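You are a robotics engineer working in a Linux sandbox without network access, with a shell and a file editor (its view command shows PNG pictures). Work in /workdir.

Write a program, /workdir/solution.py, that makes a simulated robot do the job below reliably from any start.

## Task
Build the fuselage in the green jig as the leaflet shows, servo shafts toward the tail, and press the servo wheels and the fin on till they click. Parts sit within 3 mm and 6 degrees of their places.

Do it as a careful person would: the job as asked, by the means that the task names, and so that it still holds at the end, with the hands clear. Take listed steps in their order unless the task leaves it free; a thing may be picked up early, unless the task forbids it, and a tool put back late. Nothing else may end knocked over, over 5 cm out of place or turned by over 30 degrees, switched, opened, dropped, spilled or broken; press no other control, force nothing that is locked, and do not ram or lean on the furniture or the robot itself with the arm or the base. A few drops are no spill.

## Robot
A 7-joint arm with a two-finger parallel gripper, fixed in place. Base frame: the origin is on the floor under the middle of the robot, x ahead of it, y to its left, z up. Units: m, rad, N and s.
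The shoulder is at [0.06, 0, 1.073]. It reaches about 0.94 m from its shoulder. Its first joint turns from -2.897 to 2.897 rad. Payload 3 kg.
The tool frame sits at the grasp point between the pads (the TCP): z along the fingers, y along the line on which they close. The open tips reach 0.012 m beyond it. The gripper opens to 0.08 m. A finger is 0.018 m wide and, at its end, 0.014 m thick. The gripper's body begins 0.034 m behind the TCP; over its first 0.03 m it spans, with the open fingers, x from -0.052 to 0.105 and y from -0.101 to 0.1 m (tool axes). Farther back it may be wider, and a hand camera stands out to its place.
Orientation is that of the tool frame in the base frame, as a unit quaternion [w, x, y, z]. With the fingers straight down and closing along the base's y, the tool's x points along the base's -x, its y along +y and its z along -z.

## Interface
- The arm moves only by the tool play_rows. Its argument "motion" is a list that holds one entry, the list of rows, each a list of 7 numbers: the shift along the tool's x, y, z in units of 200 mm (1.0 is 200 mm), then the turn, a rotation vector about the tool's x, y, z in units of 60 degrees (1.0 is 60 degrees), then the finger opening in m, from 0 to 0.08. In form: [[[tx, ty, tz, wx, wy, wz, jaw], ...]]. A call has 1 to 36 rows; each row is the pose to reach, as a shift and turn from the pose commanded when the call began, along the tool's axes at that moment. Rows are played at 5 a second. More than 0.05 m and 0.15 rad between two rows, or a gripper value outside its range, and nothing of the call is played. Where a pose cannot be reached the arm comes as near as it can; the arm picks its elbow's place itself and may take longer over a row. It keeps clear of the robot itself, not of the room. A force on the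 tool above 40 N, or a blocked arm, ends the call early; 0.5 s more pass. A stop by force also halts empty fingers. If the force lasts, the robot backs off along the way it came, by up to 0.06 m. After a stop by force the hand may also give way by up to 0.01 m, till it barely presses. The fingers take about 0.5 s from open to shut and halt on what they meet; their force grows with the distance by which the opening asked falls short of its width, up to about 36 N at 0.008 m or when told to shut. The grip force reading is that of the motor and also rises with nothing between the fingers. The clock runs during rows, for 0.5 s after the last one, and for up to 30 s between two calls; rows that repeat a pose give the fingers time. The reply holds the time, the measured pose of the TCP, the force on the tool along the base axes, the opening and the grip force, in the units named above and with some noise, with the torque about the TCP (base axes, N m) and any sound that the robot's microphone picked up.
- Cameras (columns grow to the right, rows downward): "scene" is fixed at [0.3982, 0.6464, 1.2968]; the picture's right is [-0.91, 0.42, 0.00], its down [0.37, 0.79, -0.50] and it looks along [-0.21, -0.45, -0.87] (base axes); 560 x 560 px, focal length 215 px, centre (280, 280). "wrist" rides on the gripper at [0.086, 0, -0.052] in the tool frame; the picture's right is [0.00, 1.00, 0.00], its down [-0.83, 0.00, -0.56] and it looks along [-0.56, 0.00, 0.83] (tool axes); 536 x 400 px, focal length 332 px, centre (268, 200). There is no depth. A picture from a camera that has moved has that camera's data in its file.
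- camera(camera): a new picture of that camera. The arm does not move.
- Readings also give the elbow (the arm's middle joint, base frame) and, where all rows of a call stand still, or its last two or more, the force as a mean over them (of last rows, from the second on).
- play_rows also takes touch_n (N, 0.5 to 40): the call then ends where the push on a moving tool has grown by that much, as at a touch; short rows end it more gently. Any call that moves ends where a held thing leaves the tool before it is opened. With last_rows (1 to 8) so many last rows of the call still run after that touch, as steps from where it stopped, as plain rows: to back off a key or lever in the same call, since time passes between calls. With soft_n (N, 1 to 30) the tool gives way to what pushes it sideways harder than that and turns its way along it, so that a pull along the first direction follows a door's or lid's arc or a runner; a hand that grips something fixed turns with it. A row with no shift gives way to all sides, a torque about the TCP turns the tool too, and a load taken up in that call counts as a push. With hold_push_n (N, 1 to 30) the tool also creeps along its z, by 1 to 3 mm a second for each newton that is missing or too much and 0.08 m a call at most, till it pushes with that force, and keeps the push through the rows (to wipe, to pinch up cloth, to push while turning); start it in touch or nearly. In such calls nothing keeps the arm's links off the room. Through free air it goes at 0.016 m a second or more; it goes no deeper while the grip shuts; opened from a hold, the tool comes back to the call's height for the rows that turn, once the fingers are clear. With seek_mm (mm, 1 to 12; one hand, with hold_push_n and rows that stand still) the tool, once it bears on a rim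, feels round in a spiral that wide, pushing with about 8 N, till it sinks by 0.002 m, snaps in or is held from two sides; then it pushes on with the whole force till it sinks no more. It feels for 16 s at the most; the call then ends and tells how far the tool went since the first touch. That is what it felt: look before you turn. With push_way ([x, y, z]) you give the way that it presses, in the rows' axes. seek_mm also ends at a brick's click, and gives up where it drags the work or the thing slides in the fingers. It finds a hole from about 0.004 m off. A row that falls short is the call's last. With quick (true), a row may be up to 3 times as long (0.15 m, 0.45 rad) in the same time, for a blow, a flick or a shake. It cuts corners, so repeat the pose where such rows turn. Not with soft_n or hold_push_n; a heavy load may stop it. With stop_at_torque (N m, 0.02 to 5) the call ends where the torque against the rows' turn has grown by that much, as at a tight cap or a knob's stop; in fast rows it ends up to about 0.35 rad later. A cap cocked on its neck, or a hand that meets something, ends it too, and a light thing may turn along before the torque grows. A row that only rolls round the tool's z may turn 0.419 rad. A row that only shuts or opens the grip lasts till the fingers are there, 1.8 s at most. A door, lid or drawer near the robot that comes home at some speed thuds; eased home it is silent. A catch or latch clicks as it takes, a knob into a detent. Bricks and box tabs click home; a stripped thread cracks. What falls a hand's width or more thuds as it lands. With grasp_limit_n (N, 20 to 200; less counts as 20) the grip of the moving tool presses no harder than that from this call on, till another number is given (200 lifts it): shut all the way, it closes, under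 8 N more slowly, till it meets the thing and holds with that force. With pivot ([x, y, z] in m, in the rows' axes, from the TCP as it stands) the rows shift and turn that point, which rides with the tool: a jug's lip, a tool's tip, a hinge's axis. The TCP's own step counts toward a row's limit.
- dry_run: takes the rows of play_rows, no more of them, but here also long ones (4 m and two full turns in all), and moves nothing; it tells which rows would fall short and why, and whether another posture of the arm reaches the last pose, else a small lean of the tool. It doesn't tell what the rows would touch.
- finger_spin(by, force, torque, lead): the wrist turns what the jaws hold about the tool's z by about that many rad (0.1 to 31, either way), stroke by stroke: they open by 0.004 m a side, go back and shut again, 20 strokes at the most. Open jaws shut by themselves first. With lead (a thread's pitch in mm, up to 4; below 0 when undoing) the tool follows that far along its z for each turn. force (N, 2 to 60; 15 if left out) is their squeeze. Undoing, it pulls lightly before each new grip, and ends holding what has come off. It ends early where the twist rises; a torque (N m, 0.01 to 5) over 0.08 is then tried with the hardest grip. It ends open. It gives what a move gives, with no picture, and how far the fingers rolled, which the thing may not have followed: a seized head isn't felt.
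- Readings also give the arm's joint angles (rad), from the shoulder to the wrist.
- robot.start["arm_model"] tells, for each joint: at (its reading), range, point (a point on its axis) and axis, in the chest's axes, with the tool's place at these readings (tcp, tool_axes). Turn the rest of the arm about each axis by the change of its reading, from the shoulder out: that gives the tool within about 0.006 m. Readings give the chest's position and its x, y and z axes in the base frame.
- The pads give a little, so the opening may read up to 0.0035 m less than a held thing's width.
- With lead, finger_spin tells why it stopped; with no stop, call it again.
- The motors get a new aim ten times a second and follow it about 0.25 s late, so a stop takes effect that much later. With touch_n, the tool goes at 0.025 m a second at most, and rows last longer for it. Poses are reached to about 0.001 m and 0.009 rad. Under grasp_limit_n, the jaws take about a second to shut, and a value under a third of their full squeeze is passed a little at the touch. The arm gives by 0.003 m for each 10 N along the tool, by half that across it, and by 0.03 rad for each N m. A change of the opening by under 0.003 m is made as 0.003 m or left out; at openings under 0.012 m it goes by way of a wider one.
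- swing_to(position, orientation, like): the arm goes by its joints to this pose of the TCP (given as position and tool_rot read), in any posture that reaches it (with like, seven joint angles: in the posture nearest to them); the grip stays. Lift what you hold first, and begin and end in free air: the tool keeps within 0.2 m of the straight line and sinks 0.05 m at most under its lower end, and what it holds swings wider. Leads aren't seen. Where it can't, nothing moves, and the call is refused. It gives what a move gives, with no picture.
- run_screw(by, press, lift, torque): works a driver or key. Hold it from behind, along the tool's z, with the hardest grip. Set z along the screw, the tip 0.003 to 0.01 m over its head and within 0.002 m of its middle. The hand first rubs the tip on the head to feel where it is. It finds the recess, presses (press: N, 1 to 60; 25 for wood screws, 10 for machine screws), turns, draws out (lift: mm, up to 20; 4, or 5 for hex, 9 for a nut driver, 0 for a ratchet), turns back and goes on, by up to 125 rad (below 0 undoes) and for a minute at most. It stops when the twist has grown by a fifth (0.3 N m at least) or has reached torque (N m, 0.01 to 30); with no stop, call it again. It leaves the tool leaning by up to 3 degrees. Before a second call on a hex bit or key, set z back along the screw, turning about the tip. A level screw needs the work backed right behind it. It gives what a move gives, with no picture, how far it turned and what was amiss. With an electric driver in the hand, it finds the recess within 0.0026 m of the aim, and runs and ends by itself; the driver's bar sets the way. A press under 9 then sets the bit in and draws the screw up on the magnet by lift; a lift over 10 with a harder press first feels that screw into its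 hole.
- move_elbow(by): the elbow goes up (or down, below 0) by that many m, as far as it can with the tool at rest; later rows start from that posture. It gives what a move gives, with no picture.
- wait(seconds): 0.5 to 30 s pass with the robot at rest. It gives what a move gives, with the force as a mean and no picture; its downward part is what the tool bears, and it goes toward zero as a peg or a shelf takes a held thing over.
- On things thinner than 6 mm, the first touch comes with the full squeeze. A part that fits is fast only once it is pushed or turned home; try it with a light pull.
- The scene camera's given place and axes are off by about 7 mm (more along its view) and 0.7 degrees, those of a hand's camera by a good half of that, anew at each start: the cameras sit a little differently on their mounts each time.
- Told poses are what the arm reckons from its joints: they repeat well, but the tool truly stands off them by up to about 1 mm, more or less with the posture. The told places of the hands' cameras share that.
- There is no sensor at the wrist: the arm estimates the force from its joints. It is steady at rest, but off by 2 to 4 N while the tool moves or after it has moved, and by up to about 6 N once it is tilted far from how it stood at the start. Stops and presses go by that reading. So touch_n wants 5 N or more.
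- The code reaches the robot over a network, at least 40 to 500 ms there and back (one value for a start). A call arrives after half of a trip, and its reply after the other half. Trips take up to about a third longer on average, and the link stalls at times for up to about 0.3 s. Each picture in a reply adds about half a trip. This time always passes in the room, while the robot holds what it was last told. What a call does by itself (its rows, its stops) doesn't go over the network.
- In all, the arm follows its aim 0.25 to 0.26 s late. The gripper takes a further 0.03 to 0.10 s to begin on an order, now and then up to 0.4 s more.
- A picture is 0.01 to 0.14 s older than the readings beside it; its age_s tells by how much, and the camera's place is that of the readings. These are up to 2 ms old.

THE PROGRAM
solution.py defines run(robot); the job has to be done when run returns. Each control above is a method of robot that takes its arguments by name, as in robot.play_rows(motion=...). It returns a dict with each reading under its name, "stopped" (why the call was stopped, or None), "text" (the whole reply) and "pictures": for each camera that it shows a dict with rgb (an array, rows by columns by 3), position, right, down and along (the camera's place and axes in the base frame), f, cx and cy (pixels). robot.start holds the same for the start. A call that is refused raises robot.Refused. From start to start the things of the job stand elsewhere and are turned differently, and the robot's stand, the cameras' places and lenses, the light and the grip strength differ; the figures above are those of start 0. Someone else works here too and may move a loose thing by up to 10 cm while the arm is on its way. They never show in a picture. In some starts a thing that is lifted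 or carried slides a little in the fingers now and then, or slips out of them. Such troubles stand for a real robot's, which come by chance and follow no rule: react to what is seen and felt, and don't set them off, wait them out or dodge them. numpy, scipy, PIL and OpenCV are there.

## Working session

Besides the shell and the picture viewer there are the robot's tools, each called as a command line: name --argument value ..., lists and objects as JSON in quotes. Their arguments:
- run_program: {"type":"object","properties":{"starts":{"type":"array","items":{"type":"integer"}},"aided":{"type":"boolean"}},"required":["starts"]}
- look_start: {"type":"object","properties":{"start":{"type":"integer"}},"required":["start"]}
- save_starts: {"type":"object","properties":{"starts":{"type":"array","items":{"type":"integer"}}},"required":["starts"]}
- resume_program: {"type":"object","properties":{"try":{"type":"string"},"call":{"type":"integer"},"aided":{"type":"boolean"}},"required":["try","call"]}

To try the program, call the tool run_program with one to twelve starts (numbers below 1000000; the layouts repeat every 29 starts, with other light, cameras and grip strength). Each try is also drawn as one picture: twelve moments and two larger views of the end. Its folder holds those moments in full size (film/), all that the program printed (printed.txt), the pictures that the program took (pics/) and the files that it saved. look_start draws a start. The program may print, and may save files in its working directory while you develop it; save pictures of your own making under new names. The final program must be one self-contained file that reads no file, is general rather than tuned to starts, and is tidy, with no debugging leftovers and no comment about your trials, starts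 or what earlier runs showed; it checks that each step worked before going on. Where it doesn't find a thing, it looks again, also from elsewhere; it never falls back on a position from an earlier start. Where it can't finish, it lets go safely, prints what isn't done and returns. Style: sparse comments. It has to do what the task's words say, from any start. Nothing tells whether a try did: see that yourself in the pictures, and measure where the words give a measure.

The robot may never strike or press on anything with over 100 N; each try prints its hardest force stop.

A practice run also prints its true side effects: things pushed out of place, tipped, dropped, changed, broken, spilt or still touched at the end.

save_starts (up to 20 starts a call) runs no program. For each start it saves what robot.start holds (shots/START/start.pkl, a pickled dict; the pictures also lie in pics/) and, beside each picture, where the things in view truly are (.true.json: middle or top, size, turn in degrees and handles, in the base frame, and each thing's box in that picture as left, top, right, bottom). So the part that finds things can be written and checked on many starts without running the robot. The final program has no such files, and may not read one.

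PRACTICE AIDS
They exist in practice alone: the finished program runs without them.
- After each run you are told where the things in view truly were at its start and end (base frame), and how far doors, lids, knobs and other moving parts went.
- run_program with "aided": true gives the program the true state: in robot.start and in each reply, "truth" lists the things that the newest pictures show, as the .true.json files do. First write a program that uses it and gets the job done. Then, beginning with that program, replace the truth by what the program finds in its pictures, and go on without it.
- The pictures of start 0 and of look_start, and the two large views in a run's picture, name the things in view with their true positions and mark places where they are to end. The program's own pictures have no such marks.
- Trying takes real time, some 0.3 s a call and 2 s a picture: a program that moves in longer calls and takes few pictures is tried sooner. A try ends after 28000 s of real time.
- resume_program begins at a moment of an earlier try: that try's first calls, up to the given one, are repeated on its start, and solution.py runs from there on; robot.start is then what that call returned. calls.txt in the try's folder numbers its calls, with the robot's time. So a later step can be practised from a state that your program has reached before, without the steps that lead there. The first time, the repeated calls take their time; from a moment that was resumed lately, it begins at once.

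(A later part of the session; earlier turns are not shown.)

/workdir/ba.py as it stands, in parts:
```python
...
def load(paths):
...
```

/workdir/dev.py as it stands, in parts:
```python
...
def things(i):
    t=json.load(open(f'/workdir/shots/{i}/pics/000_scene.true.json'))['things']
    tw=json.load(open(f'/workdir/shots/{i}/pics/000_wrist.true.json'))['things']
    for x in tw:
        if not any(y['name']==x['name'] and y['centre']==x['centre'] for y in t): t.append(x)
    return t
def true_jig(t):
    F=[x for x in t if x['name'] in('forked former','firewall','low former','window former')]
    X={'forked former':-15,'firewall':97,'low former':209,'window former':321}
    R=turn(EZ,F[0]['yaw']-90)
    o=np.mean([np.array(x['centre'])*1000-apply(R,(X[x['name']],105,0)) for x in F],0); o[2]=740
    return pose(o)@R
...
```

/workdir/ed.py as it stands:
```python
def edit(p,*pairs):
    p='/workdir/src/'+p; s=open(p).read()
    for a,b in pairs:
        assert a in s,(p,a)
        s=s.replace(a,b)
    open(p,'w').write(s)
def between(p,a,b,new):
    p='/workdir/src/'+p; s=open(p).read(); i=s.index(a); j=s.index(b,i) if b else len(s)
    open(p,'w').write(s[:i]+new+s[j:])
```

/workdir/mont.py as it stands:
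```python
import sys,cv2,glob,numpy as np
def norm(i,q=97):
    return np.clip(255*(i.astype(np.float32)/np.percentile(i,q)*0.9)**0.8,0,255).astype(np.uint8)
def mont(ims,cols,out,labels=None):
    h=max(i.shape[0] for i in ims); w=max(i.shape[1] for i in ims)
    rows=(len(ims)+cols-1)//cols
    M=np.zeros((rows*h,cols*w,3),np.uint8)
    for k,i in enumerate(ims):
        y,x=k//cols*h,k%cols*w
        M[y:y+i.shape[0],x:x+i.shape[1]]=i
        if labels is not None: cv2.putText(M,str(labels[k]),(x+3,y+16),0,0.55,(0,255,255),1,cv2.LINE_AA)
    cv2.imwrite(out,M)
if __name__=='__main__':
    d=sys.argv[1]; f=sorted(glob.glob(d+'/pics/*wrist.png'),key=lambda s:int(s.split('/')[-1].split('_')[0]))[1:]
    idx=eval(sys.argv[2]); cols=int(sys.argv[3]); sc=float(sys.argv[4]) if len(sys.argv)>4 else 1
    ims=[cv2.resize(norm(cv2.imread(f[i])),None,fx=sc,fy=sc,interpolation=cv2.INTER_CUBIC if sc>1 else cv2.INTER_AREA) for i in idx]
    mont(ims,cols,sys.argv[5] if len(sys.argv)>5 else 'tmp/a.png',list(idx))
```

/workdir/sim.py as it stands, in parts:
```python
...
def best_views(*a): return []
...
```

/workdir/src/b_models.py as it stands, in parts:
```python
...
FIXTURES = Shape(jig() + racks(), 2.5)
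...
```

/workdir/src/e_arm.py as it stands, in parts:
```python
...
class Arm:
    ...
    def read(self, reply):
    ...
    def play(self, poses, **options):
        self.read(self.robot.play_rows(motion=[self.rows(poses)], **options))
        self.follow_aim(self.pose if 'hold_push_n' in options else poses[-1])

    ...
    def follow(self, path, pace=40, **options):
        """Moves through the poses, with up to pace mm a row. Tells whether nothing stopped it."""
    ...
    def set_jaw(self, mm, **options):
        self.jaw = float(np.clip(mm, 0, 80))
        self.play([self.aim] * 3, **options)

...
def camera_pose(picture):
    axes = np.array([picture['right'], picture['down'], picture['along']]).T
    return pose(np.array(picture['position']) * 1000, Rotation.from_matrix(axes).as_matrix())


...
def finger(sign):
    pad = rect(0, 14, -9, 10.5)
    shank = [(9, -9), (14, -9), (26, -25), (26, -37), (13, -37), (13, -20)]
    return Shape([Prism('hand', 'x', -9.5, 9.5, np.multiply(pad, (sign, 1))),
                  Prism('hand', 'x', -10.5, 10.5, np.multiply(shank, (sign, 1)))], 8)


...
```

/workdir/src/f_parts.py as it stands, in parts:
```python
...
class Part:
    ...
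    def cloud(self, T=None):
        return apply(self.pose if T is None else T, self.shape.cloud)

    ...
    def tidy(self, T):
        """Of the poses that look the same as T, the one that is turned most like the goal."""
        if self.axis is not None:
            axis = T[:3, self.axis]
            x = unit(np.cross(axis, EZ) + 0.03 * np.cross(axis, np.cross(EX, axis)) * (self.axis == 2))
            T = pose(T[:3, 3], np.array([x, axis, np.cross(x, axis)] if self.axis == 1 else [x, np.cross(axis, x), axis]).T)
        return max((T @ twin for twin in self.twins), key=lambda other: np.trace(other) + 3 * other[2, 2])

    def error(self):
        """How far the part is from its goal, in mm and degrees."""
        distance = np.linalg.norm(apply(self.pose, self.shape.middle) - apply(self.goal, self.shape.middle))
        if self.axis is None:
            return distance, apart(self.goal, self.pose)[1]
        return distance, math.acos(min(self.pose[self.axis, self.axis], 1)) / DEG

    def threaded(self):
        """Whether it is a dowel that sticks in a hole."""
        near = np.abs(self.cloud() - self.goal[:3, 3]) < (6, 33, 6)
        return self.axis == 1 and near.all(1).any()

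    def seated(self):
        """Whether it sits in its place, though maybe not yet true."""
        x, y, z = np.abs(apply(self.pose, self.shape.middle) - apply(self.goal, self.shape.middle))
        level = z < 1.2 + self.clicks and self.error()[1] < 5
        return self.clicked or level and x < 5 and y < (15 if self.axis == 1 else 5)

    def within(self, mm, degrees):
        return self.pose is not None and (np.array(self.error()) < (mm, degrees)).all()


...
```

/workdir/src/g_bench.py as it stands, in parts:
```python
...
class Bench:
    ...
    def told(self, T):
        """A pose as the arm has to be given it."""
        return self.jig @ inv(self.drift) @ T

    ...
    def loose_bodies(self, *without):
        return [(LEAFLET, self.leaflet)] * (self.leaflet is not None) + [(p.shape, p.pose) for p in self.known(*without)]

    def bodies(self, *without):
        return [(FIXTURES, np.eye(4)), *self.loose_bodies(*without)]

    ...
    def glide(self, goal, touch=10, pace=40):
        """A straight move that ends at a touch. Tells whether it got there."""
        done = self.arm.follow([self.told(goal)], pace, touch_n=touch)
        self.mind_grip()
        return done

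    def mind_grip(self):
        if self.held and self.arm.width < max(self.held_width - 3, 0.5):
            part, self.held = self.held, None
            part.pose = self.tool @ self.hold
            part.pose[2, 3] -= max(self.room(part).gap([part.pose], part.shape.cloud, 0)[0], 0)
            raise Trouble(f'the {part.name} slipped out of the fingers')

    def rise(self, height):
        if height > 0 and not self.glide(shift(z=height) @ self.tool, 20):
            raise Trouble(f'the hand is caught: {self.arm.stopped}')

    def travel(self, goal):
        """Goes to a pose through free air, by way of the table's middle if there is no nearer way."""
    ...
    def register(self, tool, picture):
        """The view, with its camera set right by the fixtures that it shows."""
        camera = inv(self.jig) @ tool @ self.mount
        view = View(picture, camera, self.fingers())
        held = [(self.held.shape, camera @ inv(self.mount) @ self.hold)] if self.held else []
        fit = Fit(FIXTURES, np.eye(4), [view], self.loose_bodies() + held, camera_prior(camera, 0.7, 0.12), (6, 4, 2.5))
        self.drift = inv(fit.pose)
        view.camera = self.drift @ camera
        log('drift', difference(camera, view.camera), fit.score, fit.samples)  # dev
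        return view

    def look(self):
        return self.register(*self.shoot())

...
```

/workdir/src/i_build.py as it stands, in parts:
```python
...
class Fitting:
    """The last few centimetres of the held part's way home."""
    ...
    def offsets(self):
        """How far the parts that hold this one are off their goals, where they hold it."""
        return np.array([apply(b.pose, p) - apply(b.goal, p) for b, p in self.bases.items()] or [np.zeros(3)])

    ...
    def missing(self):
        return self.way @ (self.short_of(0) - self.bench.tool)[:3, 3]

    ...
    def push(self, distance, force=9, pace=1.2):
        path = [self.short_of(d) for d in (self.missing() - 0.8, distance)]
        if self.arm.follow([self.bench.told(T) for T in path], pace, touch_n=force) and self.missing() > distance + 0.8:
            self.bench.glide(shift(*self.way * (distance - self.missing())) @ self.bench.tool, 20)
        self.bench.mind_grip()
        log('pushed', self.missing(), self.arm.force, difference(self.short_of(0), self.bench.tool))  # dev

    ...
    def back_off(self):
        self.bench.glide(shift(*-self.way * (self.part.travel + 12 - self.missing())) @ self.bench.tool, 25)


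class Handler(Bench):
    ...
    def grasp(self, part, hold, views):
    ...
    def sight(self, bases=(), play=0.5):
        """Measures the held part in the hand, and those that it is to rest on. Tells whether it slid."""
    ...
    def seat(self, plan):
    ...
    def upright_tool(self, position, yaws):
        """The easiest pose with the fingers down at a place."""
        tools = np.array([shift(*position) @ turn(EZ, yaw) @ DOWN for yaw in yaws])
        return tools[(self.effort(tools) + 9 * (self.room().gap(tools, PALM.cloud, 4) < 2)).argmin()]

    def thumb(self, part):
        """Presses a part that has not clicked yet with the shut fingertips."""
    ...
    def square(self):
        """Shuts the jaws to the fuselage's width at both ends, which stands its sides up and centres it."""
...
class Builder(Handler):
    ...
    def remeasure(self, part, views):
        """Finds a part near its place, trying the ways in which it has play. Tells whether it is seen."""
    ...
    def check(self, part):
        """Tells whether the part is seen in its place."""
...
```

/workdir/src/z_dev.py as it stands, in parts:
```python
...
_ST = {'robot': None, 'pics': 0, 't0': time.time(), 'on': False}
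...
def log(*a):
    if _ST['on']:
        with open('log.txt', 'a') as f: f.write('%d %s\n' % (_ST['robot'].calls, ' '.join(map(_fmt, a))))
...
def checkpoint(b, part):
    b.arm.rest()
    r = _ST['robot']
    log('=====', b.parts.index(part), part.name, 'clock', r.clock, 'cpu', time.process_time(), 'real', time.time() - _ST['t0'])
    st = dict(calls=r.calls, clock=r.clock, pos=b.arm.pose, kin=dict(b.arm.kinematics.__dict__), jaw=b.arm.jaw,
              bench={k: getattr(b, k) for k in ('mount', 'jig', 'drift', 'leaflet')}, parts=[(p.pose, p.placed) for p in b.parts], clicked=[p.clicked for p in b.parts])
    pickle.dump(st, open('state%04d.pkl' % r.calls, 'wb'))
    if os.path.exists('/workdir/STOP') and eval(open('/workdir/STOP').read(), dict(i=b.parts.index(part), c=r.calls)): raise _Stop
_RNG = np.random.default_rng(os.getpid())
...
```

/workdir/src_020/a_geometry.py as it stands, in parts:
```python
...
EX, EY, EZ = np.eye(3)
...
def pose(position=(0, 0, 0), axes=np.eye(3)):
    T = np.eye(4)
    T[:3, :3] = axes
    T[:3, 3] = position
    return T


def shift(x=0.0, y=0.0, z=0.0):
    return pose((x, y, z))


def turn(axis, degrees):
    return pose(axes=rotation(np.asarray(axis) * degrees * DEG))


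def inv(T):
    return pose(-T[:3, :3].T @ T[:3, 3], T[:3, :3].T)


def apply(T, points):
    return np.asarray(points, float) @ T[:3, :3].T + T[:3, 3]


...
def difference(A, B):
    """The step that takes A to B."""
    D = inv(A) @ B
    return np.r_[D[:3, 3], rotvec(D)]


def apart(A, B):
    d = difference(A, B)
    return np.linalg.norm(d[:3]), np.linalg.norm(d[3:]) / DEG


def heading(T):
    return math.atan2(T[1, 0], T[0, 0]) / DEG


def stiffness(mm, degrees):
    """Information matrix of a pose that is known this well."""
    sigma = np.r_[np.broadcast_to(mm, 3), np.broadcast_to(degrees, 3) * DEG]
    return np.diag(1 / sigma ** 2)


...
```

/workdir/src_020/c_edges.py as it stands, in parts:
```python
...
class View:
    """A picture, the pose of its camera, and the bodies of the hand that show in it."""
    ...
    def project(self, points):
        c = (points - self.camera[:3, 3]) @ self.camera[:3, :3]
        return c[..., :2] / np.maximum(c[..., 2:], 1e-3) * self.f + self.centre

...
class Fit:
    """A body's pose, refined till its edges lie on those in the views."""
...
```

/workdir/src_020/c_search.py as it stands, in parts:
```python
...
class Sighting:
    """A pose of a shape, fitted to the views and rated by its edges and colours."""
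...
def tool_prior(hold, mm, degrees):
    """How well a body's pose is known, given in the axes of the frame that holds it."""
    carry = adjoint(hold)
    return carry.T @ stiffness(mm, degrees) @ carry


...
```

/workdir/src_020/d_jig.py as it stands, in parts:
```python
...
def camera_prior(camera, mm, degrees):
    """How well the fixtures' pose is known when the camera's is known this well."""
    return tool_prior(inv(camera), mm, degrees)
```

```bash
cd /workdir && cat src/i_build.py
```

```text
# ---------------------------------------------------------------- building

SQUARING = ((252, 68), (39, 63))
BODY = (*FORMERS, 'side', 'servo plate', 'servo', 'servo wheel')
NEEDS_SQUARE = ('boom', 'servo plate', 'dowel', 'hatch')


def in_hand(shape, tool, grasped, clues, others):
    """Where a held shape is, and whether it has slid since it was grasped."""
    def sighting(T, sink=0.3, pitch=0.4):
        return Sighting(shape, T, clues, others, tool_prior(inv(tool) @ T, (0.3, 0.6, sink), (0.5, pitch, 0.5)), (6, 4, 2.5))

    def slides(pitches):
        poses = np.array([shift(*-drop * upward(tool)) @ tool @ turn(EY, pitch) @ grasped
                          for drop in np.arange(-6, 30) for pitch in pitches])
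        return poses[np.argsort(-Scorer(shape, clues, 0.7, 1500)(poses))[:4]]

    firm = sighting(tool @ grasped)
    slid = max((sighting(T, 1) for T in slides([0])), key=lambda s: s.quality)
    log('  firm', firm.edges, firm.colours, 'slid', slid.edges, slid.colours, apart(firm.pose, slid.pose)[0])  # dev
    if slid.edges > firm.edges + 0.1 and slid.colours > firm.colours - 0.1:
        firm = slid
    if firm.edges < 0.35:
        slid = max((sighting(T, 1, 2) for T in slides(range(-45, 46, 3))), key=lambda s: s.quality)
        log('  pivot', slid.edges, slid.colours, apart(firm.pose, slid.pose))  # dev
        if slid.edges > firm.edges + 0.2:
            firm = slid
    return firm.pose, max(apart(tool @ grasped, firm.pose)) > 2


class Fitting:
    """The last few centimetres of the held part's way home."""

    def __init__(self, bench, way):
        self.bench, self.arm, self.part, self.way = bench, bench.arm, bench.held, way
        # A dowel that comes in low jams in its hole; one that comes in high does not.
        self.high = 0.6 * EZ * (self.part.axis == 1)
        tree, self.bases = cKDTree(self.part.cloud(self.part.goal)), {}
        for base in bench.parts:
            if base.placed and base.name in self.part.rests_on:
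                points = base.shape.cloud[tree.query(base.cloud(base.goal))[0] < 3]
                if len(points):
                    self.bases[base] = points.mean(0)

    def offsets(self):
        """How far the parts that hold this one are off their goals, where they hold it."""
        return np.array([apply(b.pose, p) - apply(b.goal, p) for b, p in self.bases.items()] or [np.zeros(3)])

    def short_of(self, distance):
        return shift(*self.offsets().mean(0) + self.high - distance * self.way) @ self.part.goal @ inv(self.bench.hold)

    def missing(self):
        return self.way @ (self.short_of(0) - self.bench.tool)[:3, 3]

    def line_up(self):
        bench, travel = self.bench, self.part.travel
        for looks in range(5):
            if bench.sight(self.bases):
                bench.glide(shift(z=15) @ self.short_of(travel + 9))
            elif not bench.glide(self.short_of(travel + (2 if looks else 9))):
                bench.rise(15)
            elif looks:
                log('lined up', difference(self.short_of(travel + 2), bench.tool))  # dev
                return
        raise Trouble(f'the {self.part.name} cannot be lined up')

    def push(self, distance, force=9, pace=1.2):
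        path = [self.short_of(d) for d in (self.missing() - 0.8, distance)]
        if self.arm.follow([self.bench.told(T) for T in path], pace, touch_n=force) and self.missing() > distance + 0.8:
            self.bench.glide(shift(*self.way * (distance - self.missing())) @ self.bench.tool, 20)
        self.bench.mind_grip()
        log('pushed', self.missing(), self.arm.force, difference(self.short_of(0), self.bench.tool))  # dev

    def bear_down(self, force, **options):
        way = list(map(float, self.way @ self.bench.tool[:3, :3]))
        aim = self.arm.aim if options else self.bench.told(self.short_of(self.missing()))
        self.arm.play([aim] * 5, hold_push_n=force, push_way=way, **options)
        self.bench.mind_grip()
        log('bore', force, options, self.missing(), self.arm.force, difference(self.short_of(0), self.bench.tool))  # dev

    def lower(self):
        short = 2.3 if self.part.clicks else 1.5
        self.push(-2.7)
        if self.missing() > short:
            self.bench.sight()
        if self.missing() > short:
            self.bear_down(10 if self.part.clicks else 12, seek_mm=3)
            self.bear_down(3)
        return self.missing() <= max(short, min(self.part.travel - 5, 5))

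    def press(self):
        """Pushes harder and harder till the part clicks, then eases off."""
        snaps, forces = self.arm.snaps, []
        down = self.lower()
        for force in (15, 20, 25, 30, 30) if down else ():
            if self.arm.snaps == snaps:
                self.bear_down(force)
                forces.append(force)
        for force in [*forces[-3::-2], 4]:
            self.bear_down(force)
        self.part.clicked = self.arm.snaps > snaps
        return down or self.part.clicked

    def thread(self):
        """Goes a little way into each hole and looks whether that has pushed the sides along."""
        for before, after in ((None, 68), (23, 10)):
            if before:
                self.push(before, pace=3)
                self.bench.sight(self.bases)
            earlier = self.offsets()
            self.push(after)
            self.bench.sight(self.bases, 2.5)
            log('threaded', self.offsets() - earlier)  # dev
            if ((self.offsets() - earlier) @ self.way).max() > 3:
                return False
        self.push(self.offsets().mean(0) @ self.way)
        return self.missing() < 3

    def back_off(self):
        self.bench.glide(shift(*-self.way * (self.part.travel + 12 - self.missing())) @ self.bench.tool, 25)


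class Handler(Bench):
    """Takes hold of parts, and puts them in or down."""

    def feel_down(self, goal, beyond, way=-EZ):
        """The slow end of a move that may end on something. Tells whether it did."""
        return not self.glide(shift(*beyond * way) @ goal, 7 if beyond else 10, 2)

    def grasp(self, part, hold, views):
        self.arm.set_jaw(hold.opening)
        grasp, width = part.pose @ hold.twin @ hold.grip.tool, hold.grip.width
        self.failures.append(grasp)
        self.travel(shift(*30 * upward(grasp)) @ grasp)
        view, others = self.look(), self.bodies(part)
        now = Sighting(part.shape, part.pose, self.clues([view], part), others, stiffness(0.7, 1))
        log('pre-grasp', now.edges, now.colours, difference(part.pose, now.pose))  # dev
        if now.quality < 0.35 and not np.allclose(part.doubted, grasp[:3, 3], atol=6):
            note('moved', self, [view], part)  # dev
            part.doubted = self.failures.pop()[:3, 3]
            raise Trouble(f'the {part.name} has moved')
        part.pose = Fit(part.shape, part.pose, [*views, view], others, part.prior + stiffness(2, 2), (4, 2.5)).pose
        note('pre-grasp', self, [view], part)  # dev
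        grasp = part.pose @ hold.twin @ hold.grip.tool
        up = upward(grasp)
        room = self.room(part)
        low = max(room.gap([grasp], finger_points(jaw), 0)[0] for jaw in (width, hold.opening)) < 2
        if not self.glide(shift(*18 * up) @ grasp):
            raise Trouble(f'the hand met something by the {part.name}')
        touched = self.feel_down(grasp, 5 * low, -up)
        high = up @ (self.tool - grasp)[:3, 3]
        log('down', low, touched, self.tool[2, 3], self.arm.force, difference(self.tool, grasp))  # dev
        if high > 2.5:
            raise Trouble(f'the fingers met something by the {part.name}')
        if touched or low:
            self.glide(shift(*max(0.9, -high - 1.2) * up) @ self.tool, 20)
        x, _, z, _, pitch, _ = difference(self.tool, grasp)
        self.arm.set_jaw(0)
        self.arm.rest()
        log('gripped', self.arm.width, width, self.arm.force, difference(self.tool, grasp))  # dev
        if not max(width - 4, 0.7) < self.arm.width < width + (6 if hold.rough else 1.5):
            self.arm.set_jaw(hold.opening)
            raise Trouble(f'the grip on the {part.name} failed')
        self.failures.pop()
        self.held, self.held_width = part, self.arm.width
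        self.hold = self.grasped = pose((x, 0, z), rotation(pitch * EY)) @ inv(hold.grip.tool)
        self.taken = Plan(hold, self.tool @ self.hold, hold.opening, 0)

    def sight(self, bases=(), play=0.5):
        """Measures the held part in the hand, and those that it is to rest on. Tells whether it slid."""
        part, view = self.held, self.look()
        tool = self.tool
        part.pose, slid = in_hand(part.shape, tool, self.grasped, self.clues([view]), self.bodies())
        log('in hand', slid, adjoint(self.hold) @ difference(tool @ self.grasped, part.pose))  # dev
        self.hold = inv(tool) @ part.pose
        if slid:
            self.grasped = self.hold
        for base in bases:
            others = self.bodies(base) + [(part.shape, part.pose)]
            fit = Fit(base.shape, base.pose, [view], others, stiffness((0.5, play, 0.2), (0.6 * play, 0.3, 0.3)), (8 * play, 2.5))
            base.pose = fit.pose
            log('base', base.name, fit.score, difference(base.goal, base.pose))  # dev
        note('sight', self, [view], part)  # dev
        return slid

    def seat(self, plan):
        part = self.held
        fitting = Fitting(self, part.way(plan.hold.grip))
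        insert = fitting.press if part.clicks else fitting.thread if part.axis == 1 else fitting.lower
        self.failures.append(fitting.short_of(0))
        self.travel(shift(z=13) @ fitting.short_of(part.travel + 9))
        for _ in range(3):
            fitting.line_up()
            if insert():
                self.failures.pop()
                self.centre()
                return self.release(plan.opening)
            fitting.back_off()
        raise Trouble(f'the {part.name} does not go in')

    def centre(self):
        """Takes up the play that the held part, and all that it sits in, has in the jig."""
        for _ in range(2):
            middle = self.held.shape.middle
            off = (apply(self.held.goal, middle) - apply(self.tool @ self.hold, middle)) * (1, 1, 0)
            log('centre', off)  # dev
            if np.linalg.norm(off) < 1 or not self.glide(shift(*off) @ self.tool, 8, 1):
                return

    def release(self, opening):
        self.held.pose, self.held = self.tool @ self.hold, None
        self.arm.set_jaw(opening)
        self.rise(30)

    def set_down(self, plan):
        part = self.held
        self.failures.append(plan.target @ inv(self.hold))
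        self.travel(shift(z=25) @ plan.target @ inv(self.hold))
        self.failures.pop()
        self.sight()
        self.glide(shift(z=15) @ plan.target @ inv(self.hold))
        self.feel_down(plan.target @ inv(self.hold), 5)
        log('set down', difference(plan.target, self.tool @ self.hold))  # dev
        self.release(plan.opening)
        part.pose = levelled(part.shape, part.pose)

    def let_go(self):
        """Frees the hand after a step that went wrong. What it holds is parked, or put back where it was."""
        for attempt in range(3):
            try:
                if self.held:
                    self.set_down(attempt < 2 and Planner(self, self.held).parking([self.taken.hold]) or self.taken)
                if self.arm.width < 1:
                    self.arm.set_jaw(12)
                return self.rise(30 * (self.tool[2, 3] < 110))
            except Exception as trouble:
                log('TROUBLE again', trouble)  # dev
                print('Setback:', trouble)
        if self.held:
            self.arm.follow([self.told(shift(z=-self.tool[2, 3]) @ self.tool)], 3, touch_n=7)
            self.release(self.held_width + 14)

    def upright_tool(self, position, yaws):
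        """The easiest pose with the fingers down at a place."""
        tools = np.array([shift(*position) @ turn(EZ, yaw) @ DOWN for yaw in yaws])
        return tools[(self.effort(tools) + 9 * (self.room().gap(tools, PALM.cloud, 4) < 2)).argmin()]

    def thumb(self, part):
        """Presses a part that has not clicked yet with the shut fingertips."""
        cloud = part.cloud()
        top = cloud[cloud[:, 2] > cloud[:, 2].max() - 1].mean(0)
        tool = self.upright_tool(top + TIP * EZ, range(0, 360, 45))
        self.arm.set_jaw(0)
        self.travel(shift(z=8) @ tool)
        self.feel_down(tool, 4)
        snaps = self.arm.snaps
        for force in (15, 20, 25, 30, 30):
            if self.arm.snaps == snaps:
                self.arm.play([self.told(shift(z=self.tool[2, 3] - tool[2, 3]) @ tool)] * 5, hold_push_n=force)
        self.arm.follow([self.told(shift(z=40) @ self.tool)], 8)
        part.clicked = self.arm.snaps > snaps

    def square(self):
        """Shuts the jaws to the fuselage's width at both ends, which stands its sides up and centres it."""
        for x, z in SQUARING:
            tool = self.upright_tool((x, 0, z), (0, 180))
            self.arm.set_jaw(80)
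            self.travel(shift(z=35) @ tool)
            self.look()
            for y in (0, 2.5, -2.5):
                self.glide(shift(0, y, 20) @ tool)
                if self.glide(shift(y=y) @ tool, 7, 2):
                    for left, jaw in enumerate((76, 72.5, 69, 65.5), -3):
                        self.arm.set_jaw(jaw)
                        if y:
                            self.glide(shift(y=-y * left / 3) @ tool, 10, 1)
                    log('squared', x, y, self.arm.width, self.arm.force)  # dev
                    break
            self.arm.set_jaw(80)
            self.rise(35)
        for part in self.parts:
            if part.placed and part.name in BODY:
                x, _, z = apply(part.pose, part.shape.middle) - apply(part.goal, part.shape.middle)
                part.pose = shift(x, 0, z) @ part.goal


class Builder(Handler):
    """Takes the parts one by one and puts them in their places."""

    def remeasure(self, part, views):
        """Finds a part near its place, trying the ways in which it has play. Tells whether it is seen."""
        if part.axis == 1:
            views = [view for view in views if np.abs(view.camera[:2, 3] - part.goal[:2, 3]).max() < 70] or views
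        clues, others = best_views(self.clues(views, part), part.shape, part.pose), self.bodies(part)
        guesses = [part.pose] + [shift(y=y) @ part.goal for y in (range(-9, 10, 3) if part.axis == 1 else (-2.5, 0, 2.5))]
        if part.name == 'side':
            guesses += [T @ turn(EX, -4 * np.sign(part.goal[1, 3])) for T in guesses[1:]]
        seen = max((Sighting(part.shape, T, clues, others, stiffness(1.5, 2)) for T in guesses), key=lambda s: s.quality)
        part.pose = part.tidy(seen.pose)
        log('check', part.name, seen.edges, seen.colours, difference(part.goal, part.pose))  # dev
        return seen.found

    def check(self, part):
        """Tells whether the part is seen in its place."""
        views = [self.look()]
        self.aim_camera(part.marks(part.goal), 160 + 0.35 * part.size, 0, 0 if part.axis == 1 else 40, part)
        views.append(self.look())
        found = self.remeasure(part, views)
        note('check', self, views, part)  # dev
        return found and part.within(2.2, 4.5)

    def nudge(self, part, views):
        """Shifts a part that sits a little off, without lifting it."""
        hold = min(Planner(self, part).holds(part.grips), key=lambda h: h.cost, default=None)
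        if hold is None:
            raise Trouble(f'the {part.name} cannot be gripped')
        self.grasp(part, hold, views)
        self.centre()
        self.release(hold.opening)

    def carry(self, part, plan, views):
        """Takes the part to the plan's target, which is its place or one on the way there."""
        home = np.allclose(plan.target, part.goal)
        log('plan' if home else 'aside', part.name, plan.target, plan.hold.grip.tool, plan.hold.grip.width, plan.hold.opening, plan.opening, plan.hold.rough, plan.cost)  # dev
        threaded = part.threaded()
        self.grasp(part, plan.hold, views)
        if threaded:
            Fitting(self, -np.sign(self.tool[1, 3]) * EY).back_off()
        self.rise(25)
        if home:
            self.seat(plan)
            part.placed = self.check(part) and part.clicked == part.clicks
        else:
            self.set_down(plan)

    def move_aside(self, part):
        views = self.inspect(part)
        plan = Planner(self, part).staging()
        return self.carry(part, plan, views) if plan else self.make_room(part)

    def make_room(self, part):
        """Moves the nearest loose thing that keeps the hand from the part."""
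        tree = cKDTree(part.cloud()[:, :2])
        distances = {other: tree.query(other.cloud()[::9, :2])[0].min() for other in self.known(part) if not other.placed}
        for other in sorted(distances, key=distances.get)[:4]:
            planner = Planner(self, part, other)
            if distances[other] < 110 and (planner.direct() or planner.staging()) and Planner(self, other).staging():
                return self.move_aside(other)
        raise Trouble(f'the {part.name} cannot be gripped')

    def in_the_way(self, part):
        """The loose parts that lie on this one, or where an earlier part has to go."""
        below, blockers = Room([part.cloud()]), []
        for other in self.known(part):
            points = other.cloud()[::3]
            under = below.height(points, 1)
            covers = (under > 0).sum() > 3 and np.median((points[:, 2] - under)[under > 0]) > 0
            sites = [p.cloud(p.goal) for p in self.parts[:self.parts.index(other)] if not p.placed]
            high = [(site, points[points[:, 2] > site[:, 2].min() - 4]) for site in sites]
            if not other.placed and (covers or any(
                    (cKDTree(site[:, :2]).query(mine[:, :2])[0] < 6).any() for site, mine in high)):
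                blockers.append(other)
        return blockers

    def shut_in(self, part):
        """The loose parts that the hand gets at now, but not once this one is in its place."""
        site, later = cKDTree(part.cloud(part.goal)[:, :2]), self.parts.index(part) + 1
        near = [p for p in self.known(part) if not p.placed and site.query(p.cloud()[::9, :2])[0].min() < 90]
        return [p for p in near if not Planner(self, p, built=later).all_holds() and Planner(self, p).staging()]

    def advance(self, part):
        """One step toward having the part in its place."""
        blockers = part.pose is not None and self.in_the_way(part) or self.shut_in(part)
        if blockers:
            return self.move_aside(max(blockers, key=lambda p: p.cloud()[:, 2].min()))
        views = self.inspect(part)
        if part.seated():
            if part.clicks and not part.clicked:
                self.thumb(part)
            elif part.within(2.2, 5):
                part.placed = True
            else:
                self.nudge(part, views)
            return
        planner = Planner(self, part)
        plan = planner.direct()
        misfit = part.error()[0] < 25 and part.name in NEEDS_SQUARE
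        if plan is None or plan.cost > 7 or misfit:
            detour = planner.staging()
            plan = detour if detour and (plan is None or misfit or detour.cost < plan.cost - 1) else plan
        if plan is None:
            return self.make_room(part)
        if part.name in NEEDS_SQUARE and np.allclose(plan.target, part.goal) and not misfit:
            self.square()
        self.carry(part, plan, views)

    def attempt(self, step, *arguments):
        """Runs a step, and frees the hand if it goes wrong. Tells whether it worked."""
        try:
            step(*arguments)
            return True
        except Exception as trouble:
            log('TROUBLE', trouble, '' if isinstance(trouble, Trouble) else traceback.format_exc())  # dev
            print('Setback:', trouble)
            self.setbacks += 1
            self.let_go()
            return False

    def place(self, part):
        self.setbacks = 0
        for _ in range(16):
            if part.placed or self.setbacks > 6:
                break
            checkpoint(self, part)  # dev
            self.attempt(self.advance, part)
        return part.placed

    def review(self):
        """Looks over the whole fuselage and returns the parts that are out of place."""
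        views = [self.register(*shot) for shot in self.tour(REVIEW)]
        for part in self.parts:
            self.remeasure(part, views)
        note('review', self, views, part)  # dev
        return [part for part in self.parts if not part.within(2.2, 4.5)]

    def build(self):
        """Builds the fuselage, and returns the parts that are not in their places."""
        if not all(self.place(part) for part in self.parts):
            return [part for part in self.parts if not part.placed]
        checkpoint(self, self.parts[-1])  # dev
        for _ in range(3):
            astray = self.review()
            log('astray', [p.name for p in astray])  # dev
            if not astray:
                return []
            if any(part.name in BODY for part in astray):
                self.attempt(self.square)
            for part in astray:
                if part.name in ('dowel', 'hatch', 'fin', 'tailplane'):
                    part.placed = False
                    self.place(part)
        return [part for part in self.review() if not part.within(3, 6)]


def run(robot):
    builder = restore(robot) or Builder(robot)  # dev
    if dev_build(builder): return  # dev
    try:
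        builder.take_stock(builder.find_jig())
        missing = builder.build()
    except Exception as trouble:
        print('Stopped:', trouble)
        missing = [part for part in builder.parts if not part.placed]
        builder.let_go()
    print('Not done: ' + ', '.join(part.name for part in missing) if missing else 'The fuselage is built.')
```

```bash
cd /workdir && cat ed.py && cat > tmp/e1.py <<'EOF'
import sys; sys.path.insert(0,'/workdir')
from ed import *
edit('g_bench.py',
("""        fit = Fit(FIXTURES, np.eye(4), [view], self.loose_bodies() + held, camera_prior(camera, 0.7, 0.12), (6, 4, 2.5))
        self.drift = inv(fit.pose)
""","""        fit = Fit(FIXTURES, np.eye(4), [view], self.loose_bodies() + held, camera_prior(camera, 0.35, 0.06), (4, 2.5))
        hand = inv(self.jig) @ tool
        self.drift = inv(fit.pose) if fit.score > 0.45 and apart(hand, fit.pose @ hand)[0] < 1.2 else np.eye(4)
"""))
edit('f_parts.py',
("""        level = z < 1.2 + self.clicks and self.error()[1] < 5
        return self.clicked or level and x < 5 and y < (15 if self.axis == 1 else 5)
""","""        if self.axis == 1:
            return x < 5 and y < 18 and z < 6 and self.error()[1] < 8
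        return self.clicked or x < 5 and y < 5 and z < 1.2 + self.clicks and self.error()[1] < 5
"""))
edit('i_build.py',
("""def in_hand(shape, tool, grasped, clues, others):
    \"\"\"Where a held shape is, and whether it has slid since it was grasped.\"\"\"
    def sighting(T, sink=0.3, pitch=0.4):
        return Sighting(shape, T, clues, others, tool_prior(inv(tool) @ T, (0.3, 0.6, sink), (0.5, pitch, 0.5)), (6, 4, 2.5))
""","""def in_hand(part, tool, grasped, clues, others):
    \"\"\"Where a held part is, and whether it has slid since it was grasped. A dowel pivots easily between the pads.\"\"\"
    shape, pivots = part.shape, part.axis == 1

    def sighting(T, sink=0.25, pitch=0.4):
        prior = tool_prior(inv(tool) @ T, (0.3, 0.6, sink), (0.5, 3 if pivots else pitch, 0.5))
        return Sighting(shape, T, clues, others, prior, (4, 2.5, 2.5) if pivots else (6, 4, 2.5))
"""),
("in_hand(part.shape, tool,","in_hand(part, tool,"),
("self.high = 0.6 * EZ","self.high = 0.7 * EZ"),
)
between('i_build.py','    def thread(self):','class Handler','''    def enter(self, before, after):
        """Goes a little way into a hole and looks whether that has pushed the sides along."""
        for high in (0.7, 1.5, 0.2):
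            self.high = high * EZ
            self.push(before, pace=3)
            self.bench.sight(self.bases)
            earlier = self.offsets()
            self.push(after)
            stuck = self.missing() > after + 2
            self.bench.sight(self.bases, 2.5)
            log('entered', stuck, self.offsets() - earlier)  # dev
            if not stuck and ((self.offsets() - earlier) @ self.way).max() < 3:
                return True
            self.withdraw(before + 4)
            self.bench.sight(self.bases, 2.5)
        return False

    def thread(self):
        if not (self.enter(85, 68) and self.enter(23, 10)):
            return False
        self.push(self.offsets().mean(0) @ self.way)
        return self.missing() < 3

    def withdraw(self, distance):
        ease = 0.6 * EZ * (self.part.axis == 1)
        path = [shift(*ease - self.way * back) @ self.bench.tool for back in (1, distance - self.missing())]
        self.arm.follow([self.bench.told(T) for T in path], 2, touch_n=20)
        self.bench.mind_grip()


''')
edit('i_build.py',
("            fitting.back_off()\n","            fitting.withdraw(part.travel + 12)\n"),
("""        threaded = part.threaded()
        self.grasp(part, plan.hold, views)
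        if threaded:
            Fitting(self, -np.sign(self.tool[1, 3]) * EY).back_off()
        self.rise(25)
        if home:
            self.seat(plan)
""","""        self.grasp(part, plan.hold, views)
        if part.threaded():
            self.unthread()
        self.rise(25)
        if home:
            self.seat(plan)
            if part.axis == 1:
                self.even_dowels()
"""),
("""    def move_aside(self, part):""","""    def unthread(self):
        \"\"\"Draws the held dowel out of its hole, along its own axis.\"\"\"
        outward = np.sign(self.tool[1, 3])
        axis = self.held.pose[:3, 1] * outward * np.sign(self.held.pose[1, 1])
        inner = (outward * self.held.cloud()[:, 1]).min()
        self.glide(shift(*axis * (40 - inner) / abs(axis[1])) @ self.tool, 20, 2)

    def move_aside(self, part):"""),
("""                self.thumb(part)
            elif part.within(2.2, 5):""","""                self.thumb(part)
            elif part.axis == 1:
                self.even_dowels()
                part.placed = self.check(part)
            elif part.within(2.2, 5):"""),
("""                part.pose = shift(x, 0, z) @ part.goal
""","""                part.pose = shift(x, 0, z) @ part.goal

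    def even_dowels(self):
        \"\"\"Pushes the dowels to the middle from either side, each with the edge of one finger.\"\"\"
        self.square()
        self.arm.set_jaw(42)
        for sign in (-1, 1):
            tool = self.upright_tool((135, sign * 59.4, 76), (90, -90))
            self.travel(shift(0, sign * 22, 30) @ tool)
            self.look()
            if self.glide(shift(y=sign * 22) @ tool, 7):
                self.glide(tool, 7, 2)
                log('evened', difference(tool, self.tool), self.arm.force)  # dev
            self.glide(shift(y=sign * 6) @ self.tool, 20)
            self.rise(35)
        for part in self.parts:
            if part.axis == 1 and part.seated():
                part.pose = part.goal
"""),
)
between('i_build.py','    def remeasure(self, part, views):','    def check(self, part):','''    def remeasure(self, part, views):
        """Finds a part near its place, trying the ways in which it has play. Tells whether it is seen."""
        clues, others = best_views(self.clues(views, part), part.shape, part.pose), self.bodies(part)
        guesses, prior = [part.pose] + [shift(y=y) @ part.goal for y in (-2.5, 0, 2.5)], stiffness(1.5, 2)
        if part.name == 'side':
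            guesses += [T @ turn(EX, -4 * np.sign(part.goal[1, 3])) for T in guesses[1:]]
        if part.axis == 1:
            guesses, prior = [shift(0, y, -0.5) @ part.goal for y in range(-15, 16, 3)], stiffness((0.5, 1.5, 0.2), 0.5)
        seen = max((Sighting(part.shape, T, clues, others, prior) for T in guesses), key=lambda s: s.quality)
        part.pose = part.tidy(seen.pose)
        log('check', part.name, seen.edges, seen.colours, difference(part.goal, part.pose))  # dev
        return seen.found

''')
edit('z_dev.py',
("    if os.path.exists('/workdir/STOP')","    _ST['n'] = _ST.get('n', 0) + 1\n    if _ST['n'] > 42 or time.time() - _ST['t0'] > 2700: log('GIVE UP'); raise _Stop\n    if os.path.exists('/workdir/STOP')"))
EOF
python3 tmp/e1.py && python3 build.py && W=170 ./lg.sh 023_start76 537 600 | head -50
```

```text
def edit(p,*pairs):
    p='/workdir/src/'+p; s=open(p).read()
    for a,b in pairs:
        assert a in s,(p,a)
        s=s.replace(a,b)
    open(p,'w').write(s)
def between(p,a,b,new):
    p='/workdir/src/'+p; s=open(p).read(); i=s.index(a); j=s.index(b,i) if b else len(s)
    open(p,'w').write(s[:i]+new+s[j:])
2423 lines
537 ===== 11 servo clock 887.80 cpu 55.72 real 794.36
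543 find servo (686.0 -95.5 5.9|128.2 0 90.0) .59 .63
543 aside servo (-80.0 -125.0 16.7|0 0 8.0) (0 10.3 7.4|90.0 40.0 180.0) 32 41.00 46.00 False 10.01
546 !! play_rows TOUCH 
546 TROUBLE something is in the way: stopped in row 1: the force on the tool changed by as much as was asked; the commanded pose now lies on the row's line, as far along 
548 ===== 11 servo clock 907.60 cpu 59.69 real 827.78
554 find servo (686.1 -95.5 5.9|128.5 0 90.0) .62 .57
554 aside servo (-80.0 -200.0 16.7|0 0 8.0) (0 9.6 2.2|-90.0 -60.0 180.0) 32 46.00 46.00 True 10.83
556 !! swing_to the force on the tool passed its limit at 40 N (the readings are from  
556 TROUBLE the swing was stopped: the force on the tool passed its limit at 40 N (the readings are from after the stop); the commanded pose is now the measured one 
557 ===== 11 servo clock 924.50 cpu 63.78 real 841.46
563 find servo (686.0 -95.5 6.0|128.1 .1 90.1) .59 .58
563 aside servo (-80.0 -200.0 16.7|-30.0 0 8.0) (0 10.3 7.4|90.0 40.0 180.0) 32 41.00 46.00 False 11.77
566 !! play_rows TOUCH 
566 TROUBLE something is in the way: stopped in row 1: the force on the tool changed by as much as was asked; the commanded pose now lies on the row's line, as far along 
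568 ===== 11 servo clock 942.40 cpu 67.93 real 854.87
574 find servo (686.1 -95.5 5.9|128.5 -.1 90.0) .59 .57
574 aside servo (-80.0 -185.0 16.7|0 0 8.0) (0 9.3 4.4|90.0 40.0 180.0) 32 46.00 46.00 True 11.82
577 !! play_rows TOUCH 
577 TROUBLE something is in the way: stopped in row 1: the force on the tool changed by as much as was asked; the commanded pose now lies on the row's line, as far along 
579 ===== 11 servo clock 960.40 cpu 71.73 real 868.87
585 find servo (685.9 -95.3 5.9|128.2 -.1 90.0) .61 .58
585 aside servo (-65.0 -110.0 16.7|0 0 8.0) (0 10.3 7.4|90.0 40.0 180.0) 32 41.00 46.00 False 13.01
588 !! play_rows TOUCH 
588 TROUBLE something is in the way: stopped in row 1: the force on the tool changed by as much as was asked; the commanded pose now lies on the row's line, as far along 
590 ===== 11 servo clock 980.50 cpu 75.77 real 883.75
596 find servo (686.0 -95.5 6.0|128.3 0 90.1) .60 .63
596 aside servo (-80.0 -140.1 17.0|0 0 15.0) (0 9.6 2.2|-90.0 -60.0 180.0) 32 46.00 46.00 True 12.23
598 !! swing_to the force on the tool passed its limit at 40 N (the readings are from  
598 TROUBLE the swing was stopped: the force on the tool passed its limit at 40 N (the readings are from after the stop); the commanded pose is now the measured one 
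599 ===== 11 servo clock 998.40 cpu 80.39 real 899.17
```

```bash
cd /workdir && cat dev.py show.py lg.sh hist.py tmp/t9.py
```

```text
import sys,os,glob,pickle,json,time
sys.path.insert(0,'/workdir')
for f in sorted(glob.glob('/workdir/src/*.py')): exec(compile(open(f).read(),f,'exec'))
from mont import mont,norm
def things(i):
    t=json.load(open(f'/workdir/shots/{i}/pics/000_scene.true.json'))['things']
    tw=json.load(open(f'/workdir/shots/{i}/pics/000_wrist.true.json'))['things']
    for x in tw:
        if not any(y['name']==x['name'] and y['centre']==x['centre'] for y in t): t.append(x)
    return t
def true_jig(t):
    F=[x for x in t if x['name'] in('forked former','firewall','low former','window former')]
    X={'forked former':-15,'firewall':97,'low former':209,'window former':321}
    R=turn(EZ,F[0]['yaw']-90)
    o=np.mean([np.array(x['centre'])*1000-apply(R,(X[x['name']],105,0)) for x in F],0); o[2]=740
    return pose(o)@R
def draw(view,bodies,s=3,crop=None,others=(),col=(0,255,0)):
    im=cv2.resize(norm(view.rgb[...,::-1]),None,fx=s,fy=s,interpolation=cv2.INTER_CUBIC); allp=[]
    for k,(sh,T) in enumerate(bodies):
        t=Trace(view,sh,T,[b for j,b in enumerate(bodies) if j!=k]+list(others),most=5000)
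        for p,a,r in zip(t.pixels,t.along,t.rim):
            q=(p+.5)*s-.5; allp.append(q)
            if col is None: continue
            cv2.line(im,tuple(((q-a*1.2)*16).astype(int)),tuple(((q+a*1.2)*16).astype(int)),col if r else (0,255,255),1,cv2.LINE_AA,4)
    if crop:
        c=(np.min(allp,0)+np.max(allp,0))/2 if allp else np.zeros(2); w,h=(crop,crop) if np.isscalar(crop) else crop
        x=int(np.clip(c[0]-w/2,0,max(im.shape[1]-w,0))); y=int(np.clip(c[1]-h/2,0,max(im.shape[0]-h,0))); im=im[y:y+h,x:x+w]
    return im
def ypr(T): return '(%.1f %.1f %.1f | %.1f %.1f %.1f)'%(*T[:3,3],*Rotation.from_matrix(T[:3,:3]).as_euler('ZYX',degrees=True))
def hand_at(mount,jaw): return [(FINGERS[s],inv(mount)@shift(y=s*jaw/2)) for s in (-1,1)]
class Data:
    def __init__(s,n):
        d=sorted(glob.glob(f'/workdir/runs/01[0-9]_start{n}/log.pkl'))[0]
        L=s.L=pickle.load(open(d,'rb')); s.J,s.M,cams=pickle.load(open(d.replace('log','cal'),'rb')); s.n=n
        allv=L['views']+[v for t,c in L['close'] for v in c]
        V=[None if v is None else View(v[1],c,hand_at(s.M,80)) for v,c in zip(allv,cams)]
        k=len(L['views']); s.survey=V[:k]; s.things=[t for t in L['things'] if 'yaw' in t]
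        for t in s.things: t['at']=apply(inv(s.J),np.array(t['centre'])*1000); t['hd']=(t['yaw']-heading(s.J)+180)%360-180
        s.close=[(t,[v for v in V[k+2*i:k+2*i+2] if v is not None]) for i,(t,c) in enumerate(L['close'])]
        for t,_ in s.close: t['at']=apply(inv(s.J),np.array(t['centre'])*1000); t['hd']=(t['yaw']-heading(s.J)+180)%360-180
def crop(view,p,mm=40,out=160):
    c=view.project(np.array(p,float)); r=mm*view.f/np.linalg.norm(view.camera[:3,3]-p); s=out/(2*r)
    return cv2.warpAffine(norm(view.rgb[...,::-1]),np.array([[-s,0,out/2+s*c[0]],[0,-s,out/2+s*c[1]]]),(out,out),flags=cv2.INTER_CUBIC)
def notes(run):
    out=[]
    with open(f'/workdir/runs/{run}/notes.pkl','rb') as f:
        while True:
            try: out.append(pickle.load(f))
            except EOFError: return out
def note_views(n):
    return [View(dict(rgb=cv2.imdecode(b,1),f=f,cx=c[0]+.5,cy=c[1]+.5),cam,list(zip((FINGERS[-1],FINGERS[1]),H))) for b,f,c,cam,H in n['views']]
_K=[]
def KIT():
    if not _K: _K.extend(kit())
    return _K
def note_bodies(n,*without): return [(FIXTURES,np.eye(4))]+[(LEAFLET,n['leaflet'])]+[(p.shape,T) for i,(p,T) in enumerate(zip(KIT(),n['poses'])) if T is not None and i not in without]
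def truths(run):
    out={}
    with open(f'/workdir/runs/{run}/truth.pkl','rb') as f:
        while True:
            try: c,t=pickle.load(f); out[c]=t
            except EOFError: return out
"""show.py run 'python filter on n (c=call, l=label, p=part index)' [cols] [scale] [crop] [all]"""
exec(open('/workdir/dev.py').read())
a=sys.argv; ims=[];lab=[]
cols=int(a[3]) if len(a)>3 else 4; s=float(a[4]) if len(a)>4 else 1.5; cr=int(a[5]) if len(a)>5 else 400; mode=a[6] if len(a)>6 else ''
for run in a[1].split(','):
  for n in notes(run):
    if not eval(a[2],dict(c=n['call'],l=n['label'],p=n['part'])): continue
    i=n['part']; b=[(KIT()[i].shape,n['poses'][i])] if n['poses'][i] is not None else []
    for v in note_views(n):
        if mode=='all': im=draw(v,note_bodies(n),s,None)
        elif mode=='raw': im=draw(v,b,s,cr or None,note_bodies(n,i),None)
        else: im=draw(v,b,s,cr or None,note_bodies(n,i))
        ims.append(im); lab.append('%s %d %s'%(run.split('start')[-1],n['call'],n['label']))
mont(ims,cols,'/workdir/tmp/a.png',lab); print(len(ims))
#!/bin/bash
# lg.sh run [from] [to]
awk -v a=${2:-38} -v b=${3:-99999} '$1>=a && $1<=b' /workdir/runs/$1/log.txt | grep -v drift | sed -e 's/play_rows stopped in row [0-9]*: the force on the tool changed by as much as was asked.*got/TOUCH/' -e 's/ \[\]$//' -e 's/-0\.0\b/0/g; s/\b0\.0\b/0/g; s/\b0\./\./g' | cut -c1-${W:-170}
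"""hist.py run 'regex of names' [from] [to]: changes of the aided truth in J"""
import re
exec(open('/workdir/dev.py').read())
np.set_printoptions(suppress=True)
run=sys.argv[1]; T=truths(run); a=int(sys.argv[3]) if len(sys.argv)>3 else 0; b=int(sys.argv[4]) if len(sys.argv)>4 else 99999
s=int(run.split('start')[1])%29
Jt=true_jig(things(s))
seen=[]
for c in sorted(T):
    for t in T[c]:
        if 'yaw' not in t or not re.search(sys.argv[2],t['name']): continue
        p=apply(inv(Jt),np.array(t['centre'])*1000); yaw=(t['yaw']-heading(Jt)+180)%360-180
        old=[x for x in seen if x[0]==t['name'] and np.linalg.norm(x[1]-p)<15]
        if old and np.linalg.norm(old[0][1]-p)<0.9 and abs(old[0][2]-t['tilt'])<1.5: continue
        seen=[x for x in seen if not any(x is o for o in old)]+[(t['name'],p,t['tilt'])]
        if a<=c<=b: print(c,t['name'],p.round(1),'tilt',t['tilt'],'yaw %.0f'%yaw)
exec(open('/workdir/dev.py').read())
def offline(f):
    st=pickle.load(open(f,'rb'))
    b=Builder.__new__(Builder); b.arm=Arm.__new__(Arm); b.arm.kinematics=Kinematics.__new__(Kinematics); b.arm.kinematics.__dict__.update(st['kin'])
    b.arm.pose=st['pos']; b.arm.width=80; b.arm.snaps=0; b.__dict__.update(st['bench']); b.parts=kit(); b.held=b.hold=None; b.failures,b.setbacks=[],0
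    for p,(T,placed) in zip(b.parts,st['parts']): p.pose,p.placed=(None if T is None else p.tidy(T)),placed
    return b
if __name__=='__main__':
  for f in sys.argv[1:]:
    b=offline(f)
    for p in b.parts:
        if p.placed: continue
        t=time.time(); bl=b.in_the_way(p); pl=Planner(b,p).direct()
        msg='%s %s'%(p.name,[x.name for x in bl])
        if pl: msg+=' %s w%.0f %s %.2f'%(ypr(pl.grip.tool),pl.grip.width,np.round(pl.openings),pl.cost)
        else:
            pl=Planner(b,p).staging(); msg+=' final %d holds %d STAGE %s'%(len(Planner(b,p).final_grips()),len(Planner(b,p).holds(p.grips)),pl and (ypr(pl.target),ypr(pl.grip.tool),round(pl.cost,2)))
        print(msg,'%.1fs'%(time.time()-t)); p.pose=p.goal; p.placed=True
```

```bash
cd /workdir && ls runs/023_start76 runs/023_start76/film | head -60; sed -n 540,560p runs/023_start76/calls.txt | cut -c1-400; ls shots/18 shots/18/pics; python3 -c "
exec(open('dev.py').read())
t=things(18); J=true_jig(t)
for x in t:
    print(x['name'], apply(inv(J),np.array(x['centre'] if 'centre' in x else x.get('top'))*1000).round(0), x.get('size'), round(x.get('yaw',0)-heading(J)))
print(apply(inv(J),[60,0,1073]))
"
```

```text
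runs/023_start76:
calls.txt
film
film.png
log.txt
notes.pkl
pics
printed.txt
solution.py
state0037.pkl
state0073.pkl
state0109.pkl
state0145.pkl
state0193.pkl
state0228.pkl
state0264.pkl
state0299.pkl
state0333.pkl
state0359.pkl
state0432.pkl
state0499.pkl
state0537.pkl
state0548.pkl
state0557.pkl
state0568.pkl
state0579.pkl
state0590.pkl
state0599.pkl
truth.pkl

runs/023_start76/film:
00_0s.png
01_35s.png
02_74s.png
03_123s.png
04_185s.png
05_233s.png
06_333s.png
07_412s.png
08_595s.png
09_818s.png
10_910s.png
11_1019s.png
540 892.0 s camera
541 894.4 s swing_to
542 895.5 s wait
543 895.6 s camera
544 901.3 s play_rows
545 903.3 s swing_to
546 904.7 s play_rows
547 906.5 s play_rows
548 907.6 s wait
549 910.3 s swing_to
550 911.4 s wait
551 911.5 s camera
552 914.3 s swing_to
553 915.4 s wait
554 915.5 s camera
555 920.5 s play_rows
556 923.4 s swing_to
557 924.5 s wait
558 926.1 s swing_to
559 927.3 s wait
560 927.4 s camera
shots/18:
pics
start.pkl

shots/18/pics:
000_scene.json
000_scene.png
000_scene.true.json
000_wrist.json
000_wrist.png
000_wrist.true.json
forked former [-15. 105.  41.] [0.003, 0.078, 0.075] 90
firewall [ 97. 105.  32.] [0.003, 0.078, 0.055] 90
low former [209. 105.  28.] [0.003, 0.078, 0.049] 90
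window former [321. 105.  41.] [0.003, 0.078, 0.075] 90
nose hatch [463. 111.  14.] [0.085, 0.065, 0.028] -35
wing dowel [ 410. -120.   19.] [0.006, 0.1, 0.006] 90
wing dowel [410. -80.  19.] [0.006, 0.1, 0.006] 90
fuselage side [ 117. -198.   39.] [0.292, 0.003, 0.066] 0
fuselage side [ 117. -153.   39.] [0.292, 0.003, 0.066] 0
tail boom [115. -98.  32.] [0.326, 0.024, 0.03] 0
tailplane [ 423. -191.   14.] [0.058, 0.172, 0.004] 90
micro servo [686. -95.   6.] [0.032, 0.012, 0.032] 128
micro servo [678.  30.  16.] [0.032, 0.012, 0.032] 246
small battery [248. 188.  16.] [0.062, 0.022, 0.032] 195
receiver [498. -96.  21.] [0.026, 0.016, 0.042] 137
servo plate [572. 236.   1.] [0.052, 0.073, 0.003] 200
[ 332. -445.  333.]
```

View /workdir/runs/023_start76/film/10_910s.png

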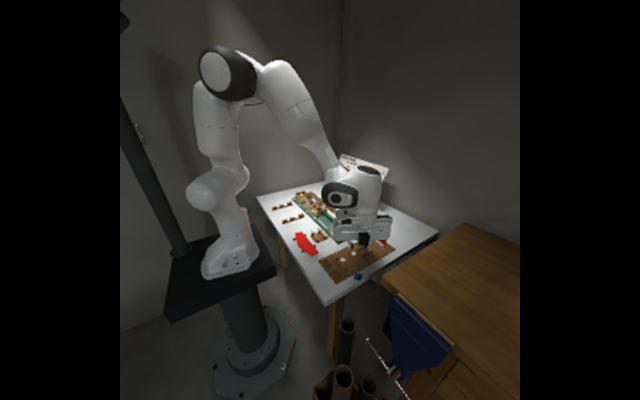

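View /workdir/shots/18/pics/000_scene.png

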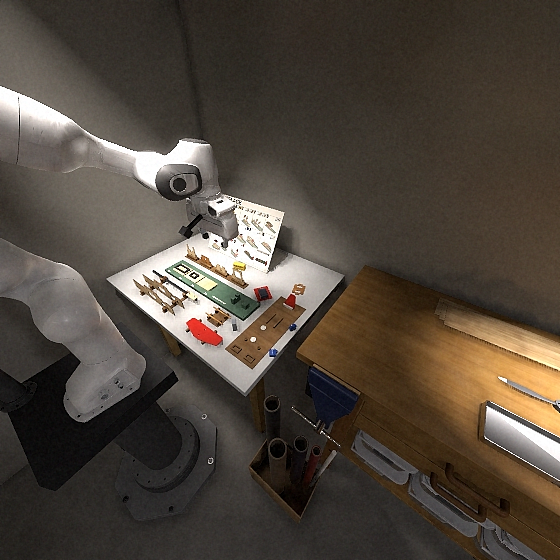

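```bash
cd /workdir && cat > tmp/w1.py <<'EOF'
exec(open('/workdir/dev.py').read())
ims=[];lab=[]
for i in range(0,29):
    st=pickle.load(open(f'shots/{i}/start.pkl','rb')); p=st['pictures']['scene']
    J=true_jig(things(i)); v=View(p,inv(J)@camera_pose(p))
    im=cv2.resize(norm(v.rgb[...,::-1]),None,fx=1,fy=1)
    def L(a,b,c):
        q=v.project(np.array([a,b],float)); cv2.line(im,tuple(q[0].round().astype(int)),tuple(q[1].round().astype(int)),c,1)
    L((697,-255,0),(697,455,0),(0,255,0))
    c=v.project(np.array([750,50,50.])); x=int(np.clip(c[0]-120,0,320)); y=int(np.clip(c[1]-120,0,320))
    ims.append(im[y:y+240,x:x+240]); lab.append(str(i))
mont(ims,6,'tmp/a.png',lab)
EOF
python3 tmp/w1.py
```

```text
(no output)
```

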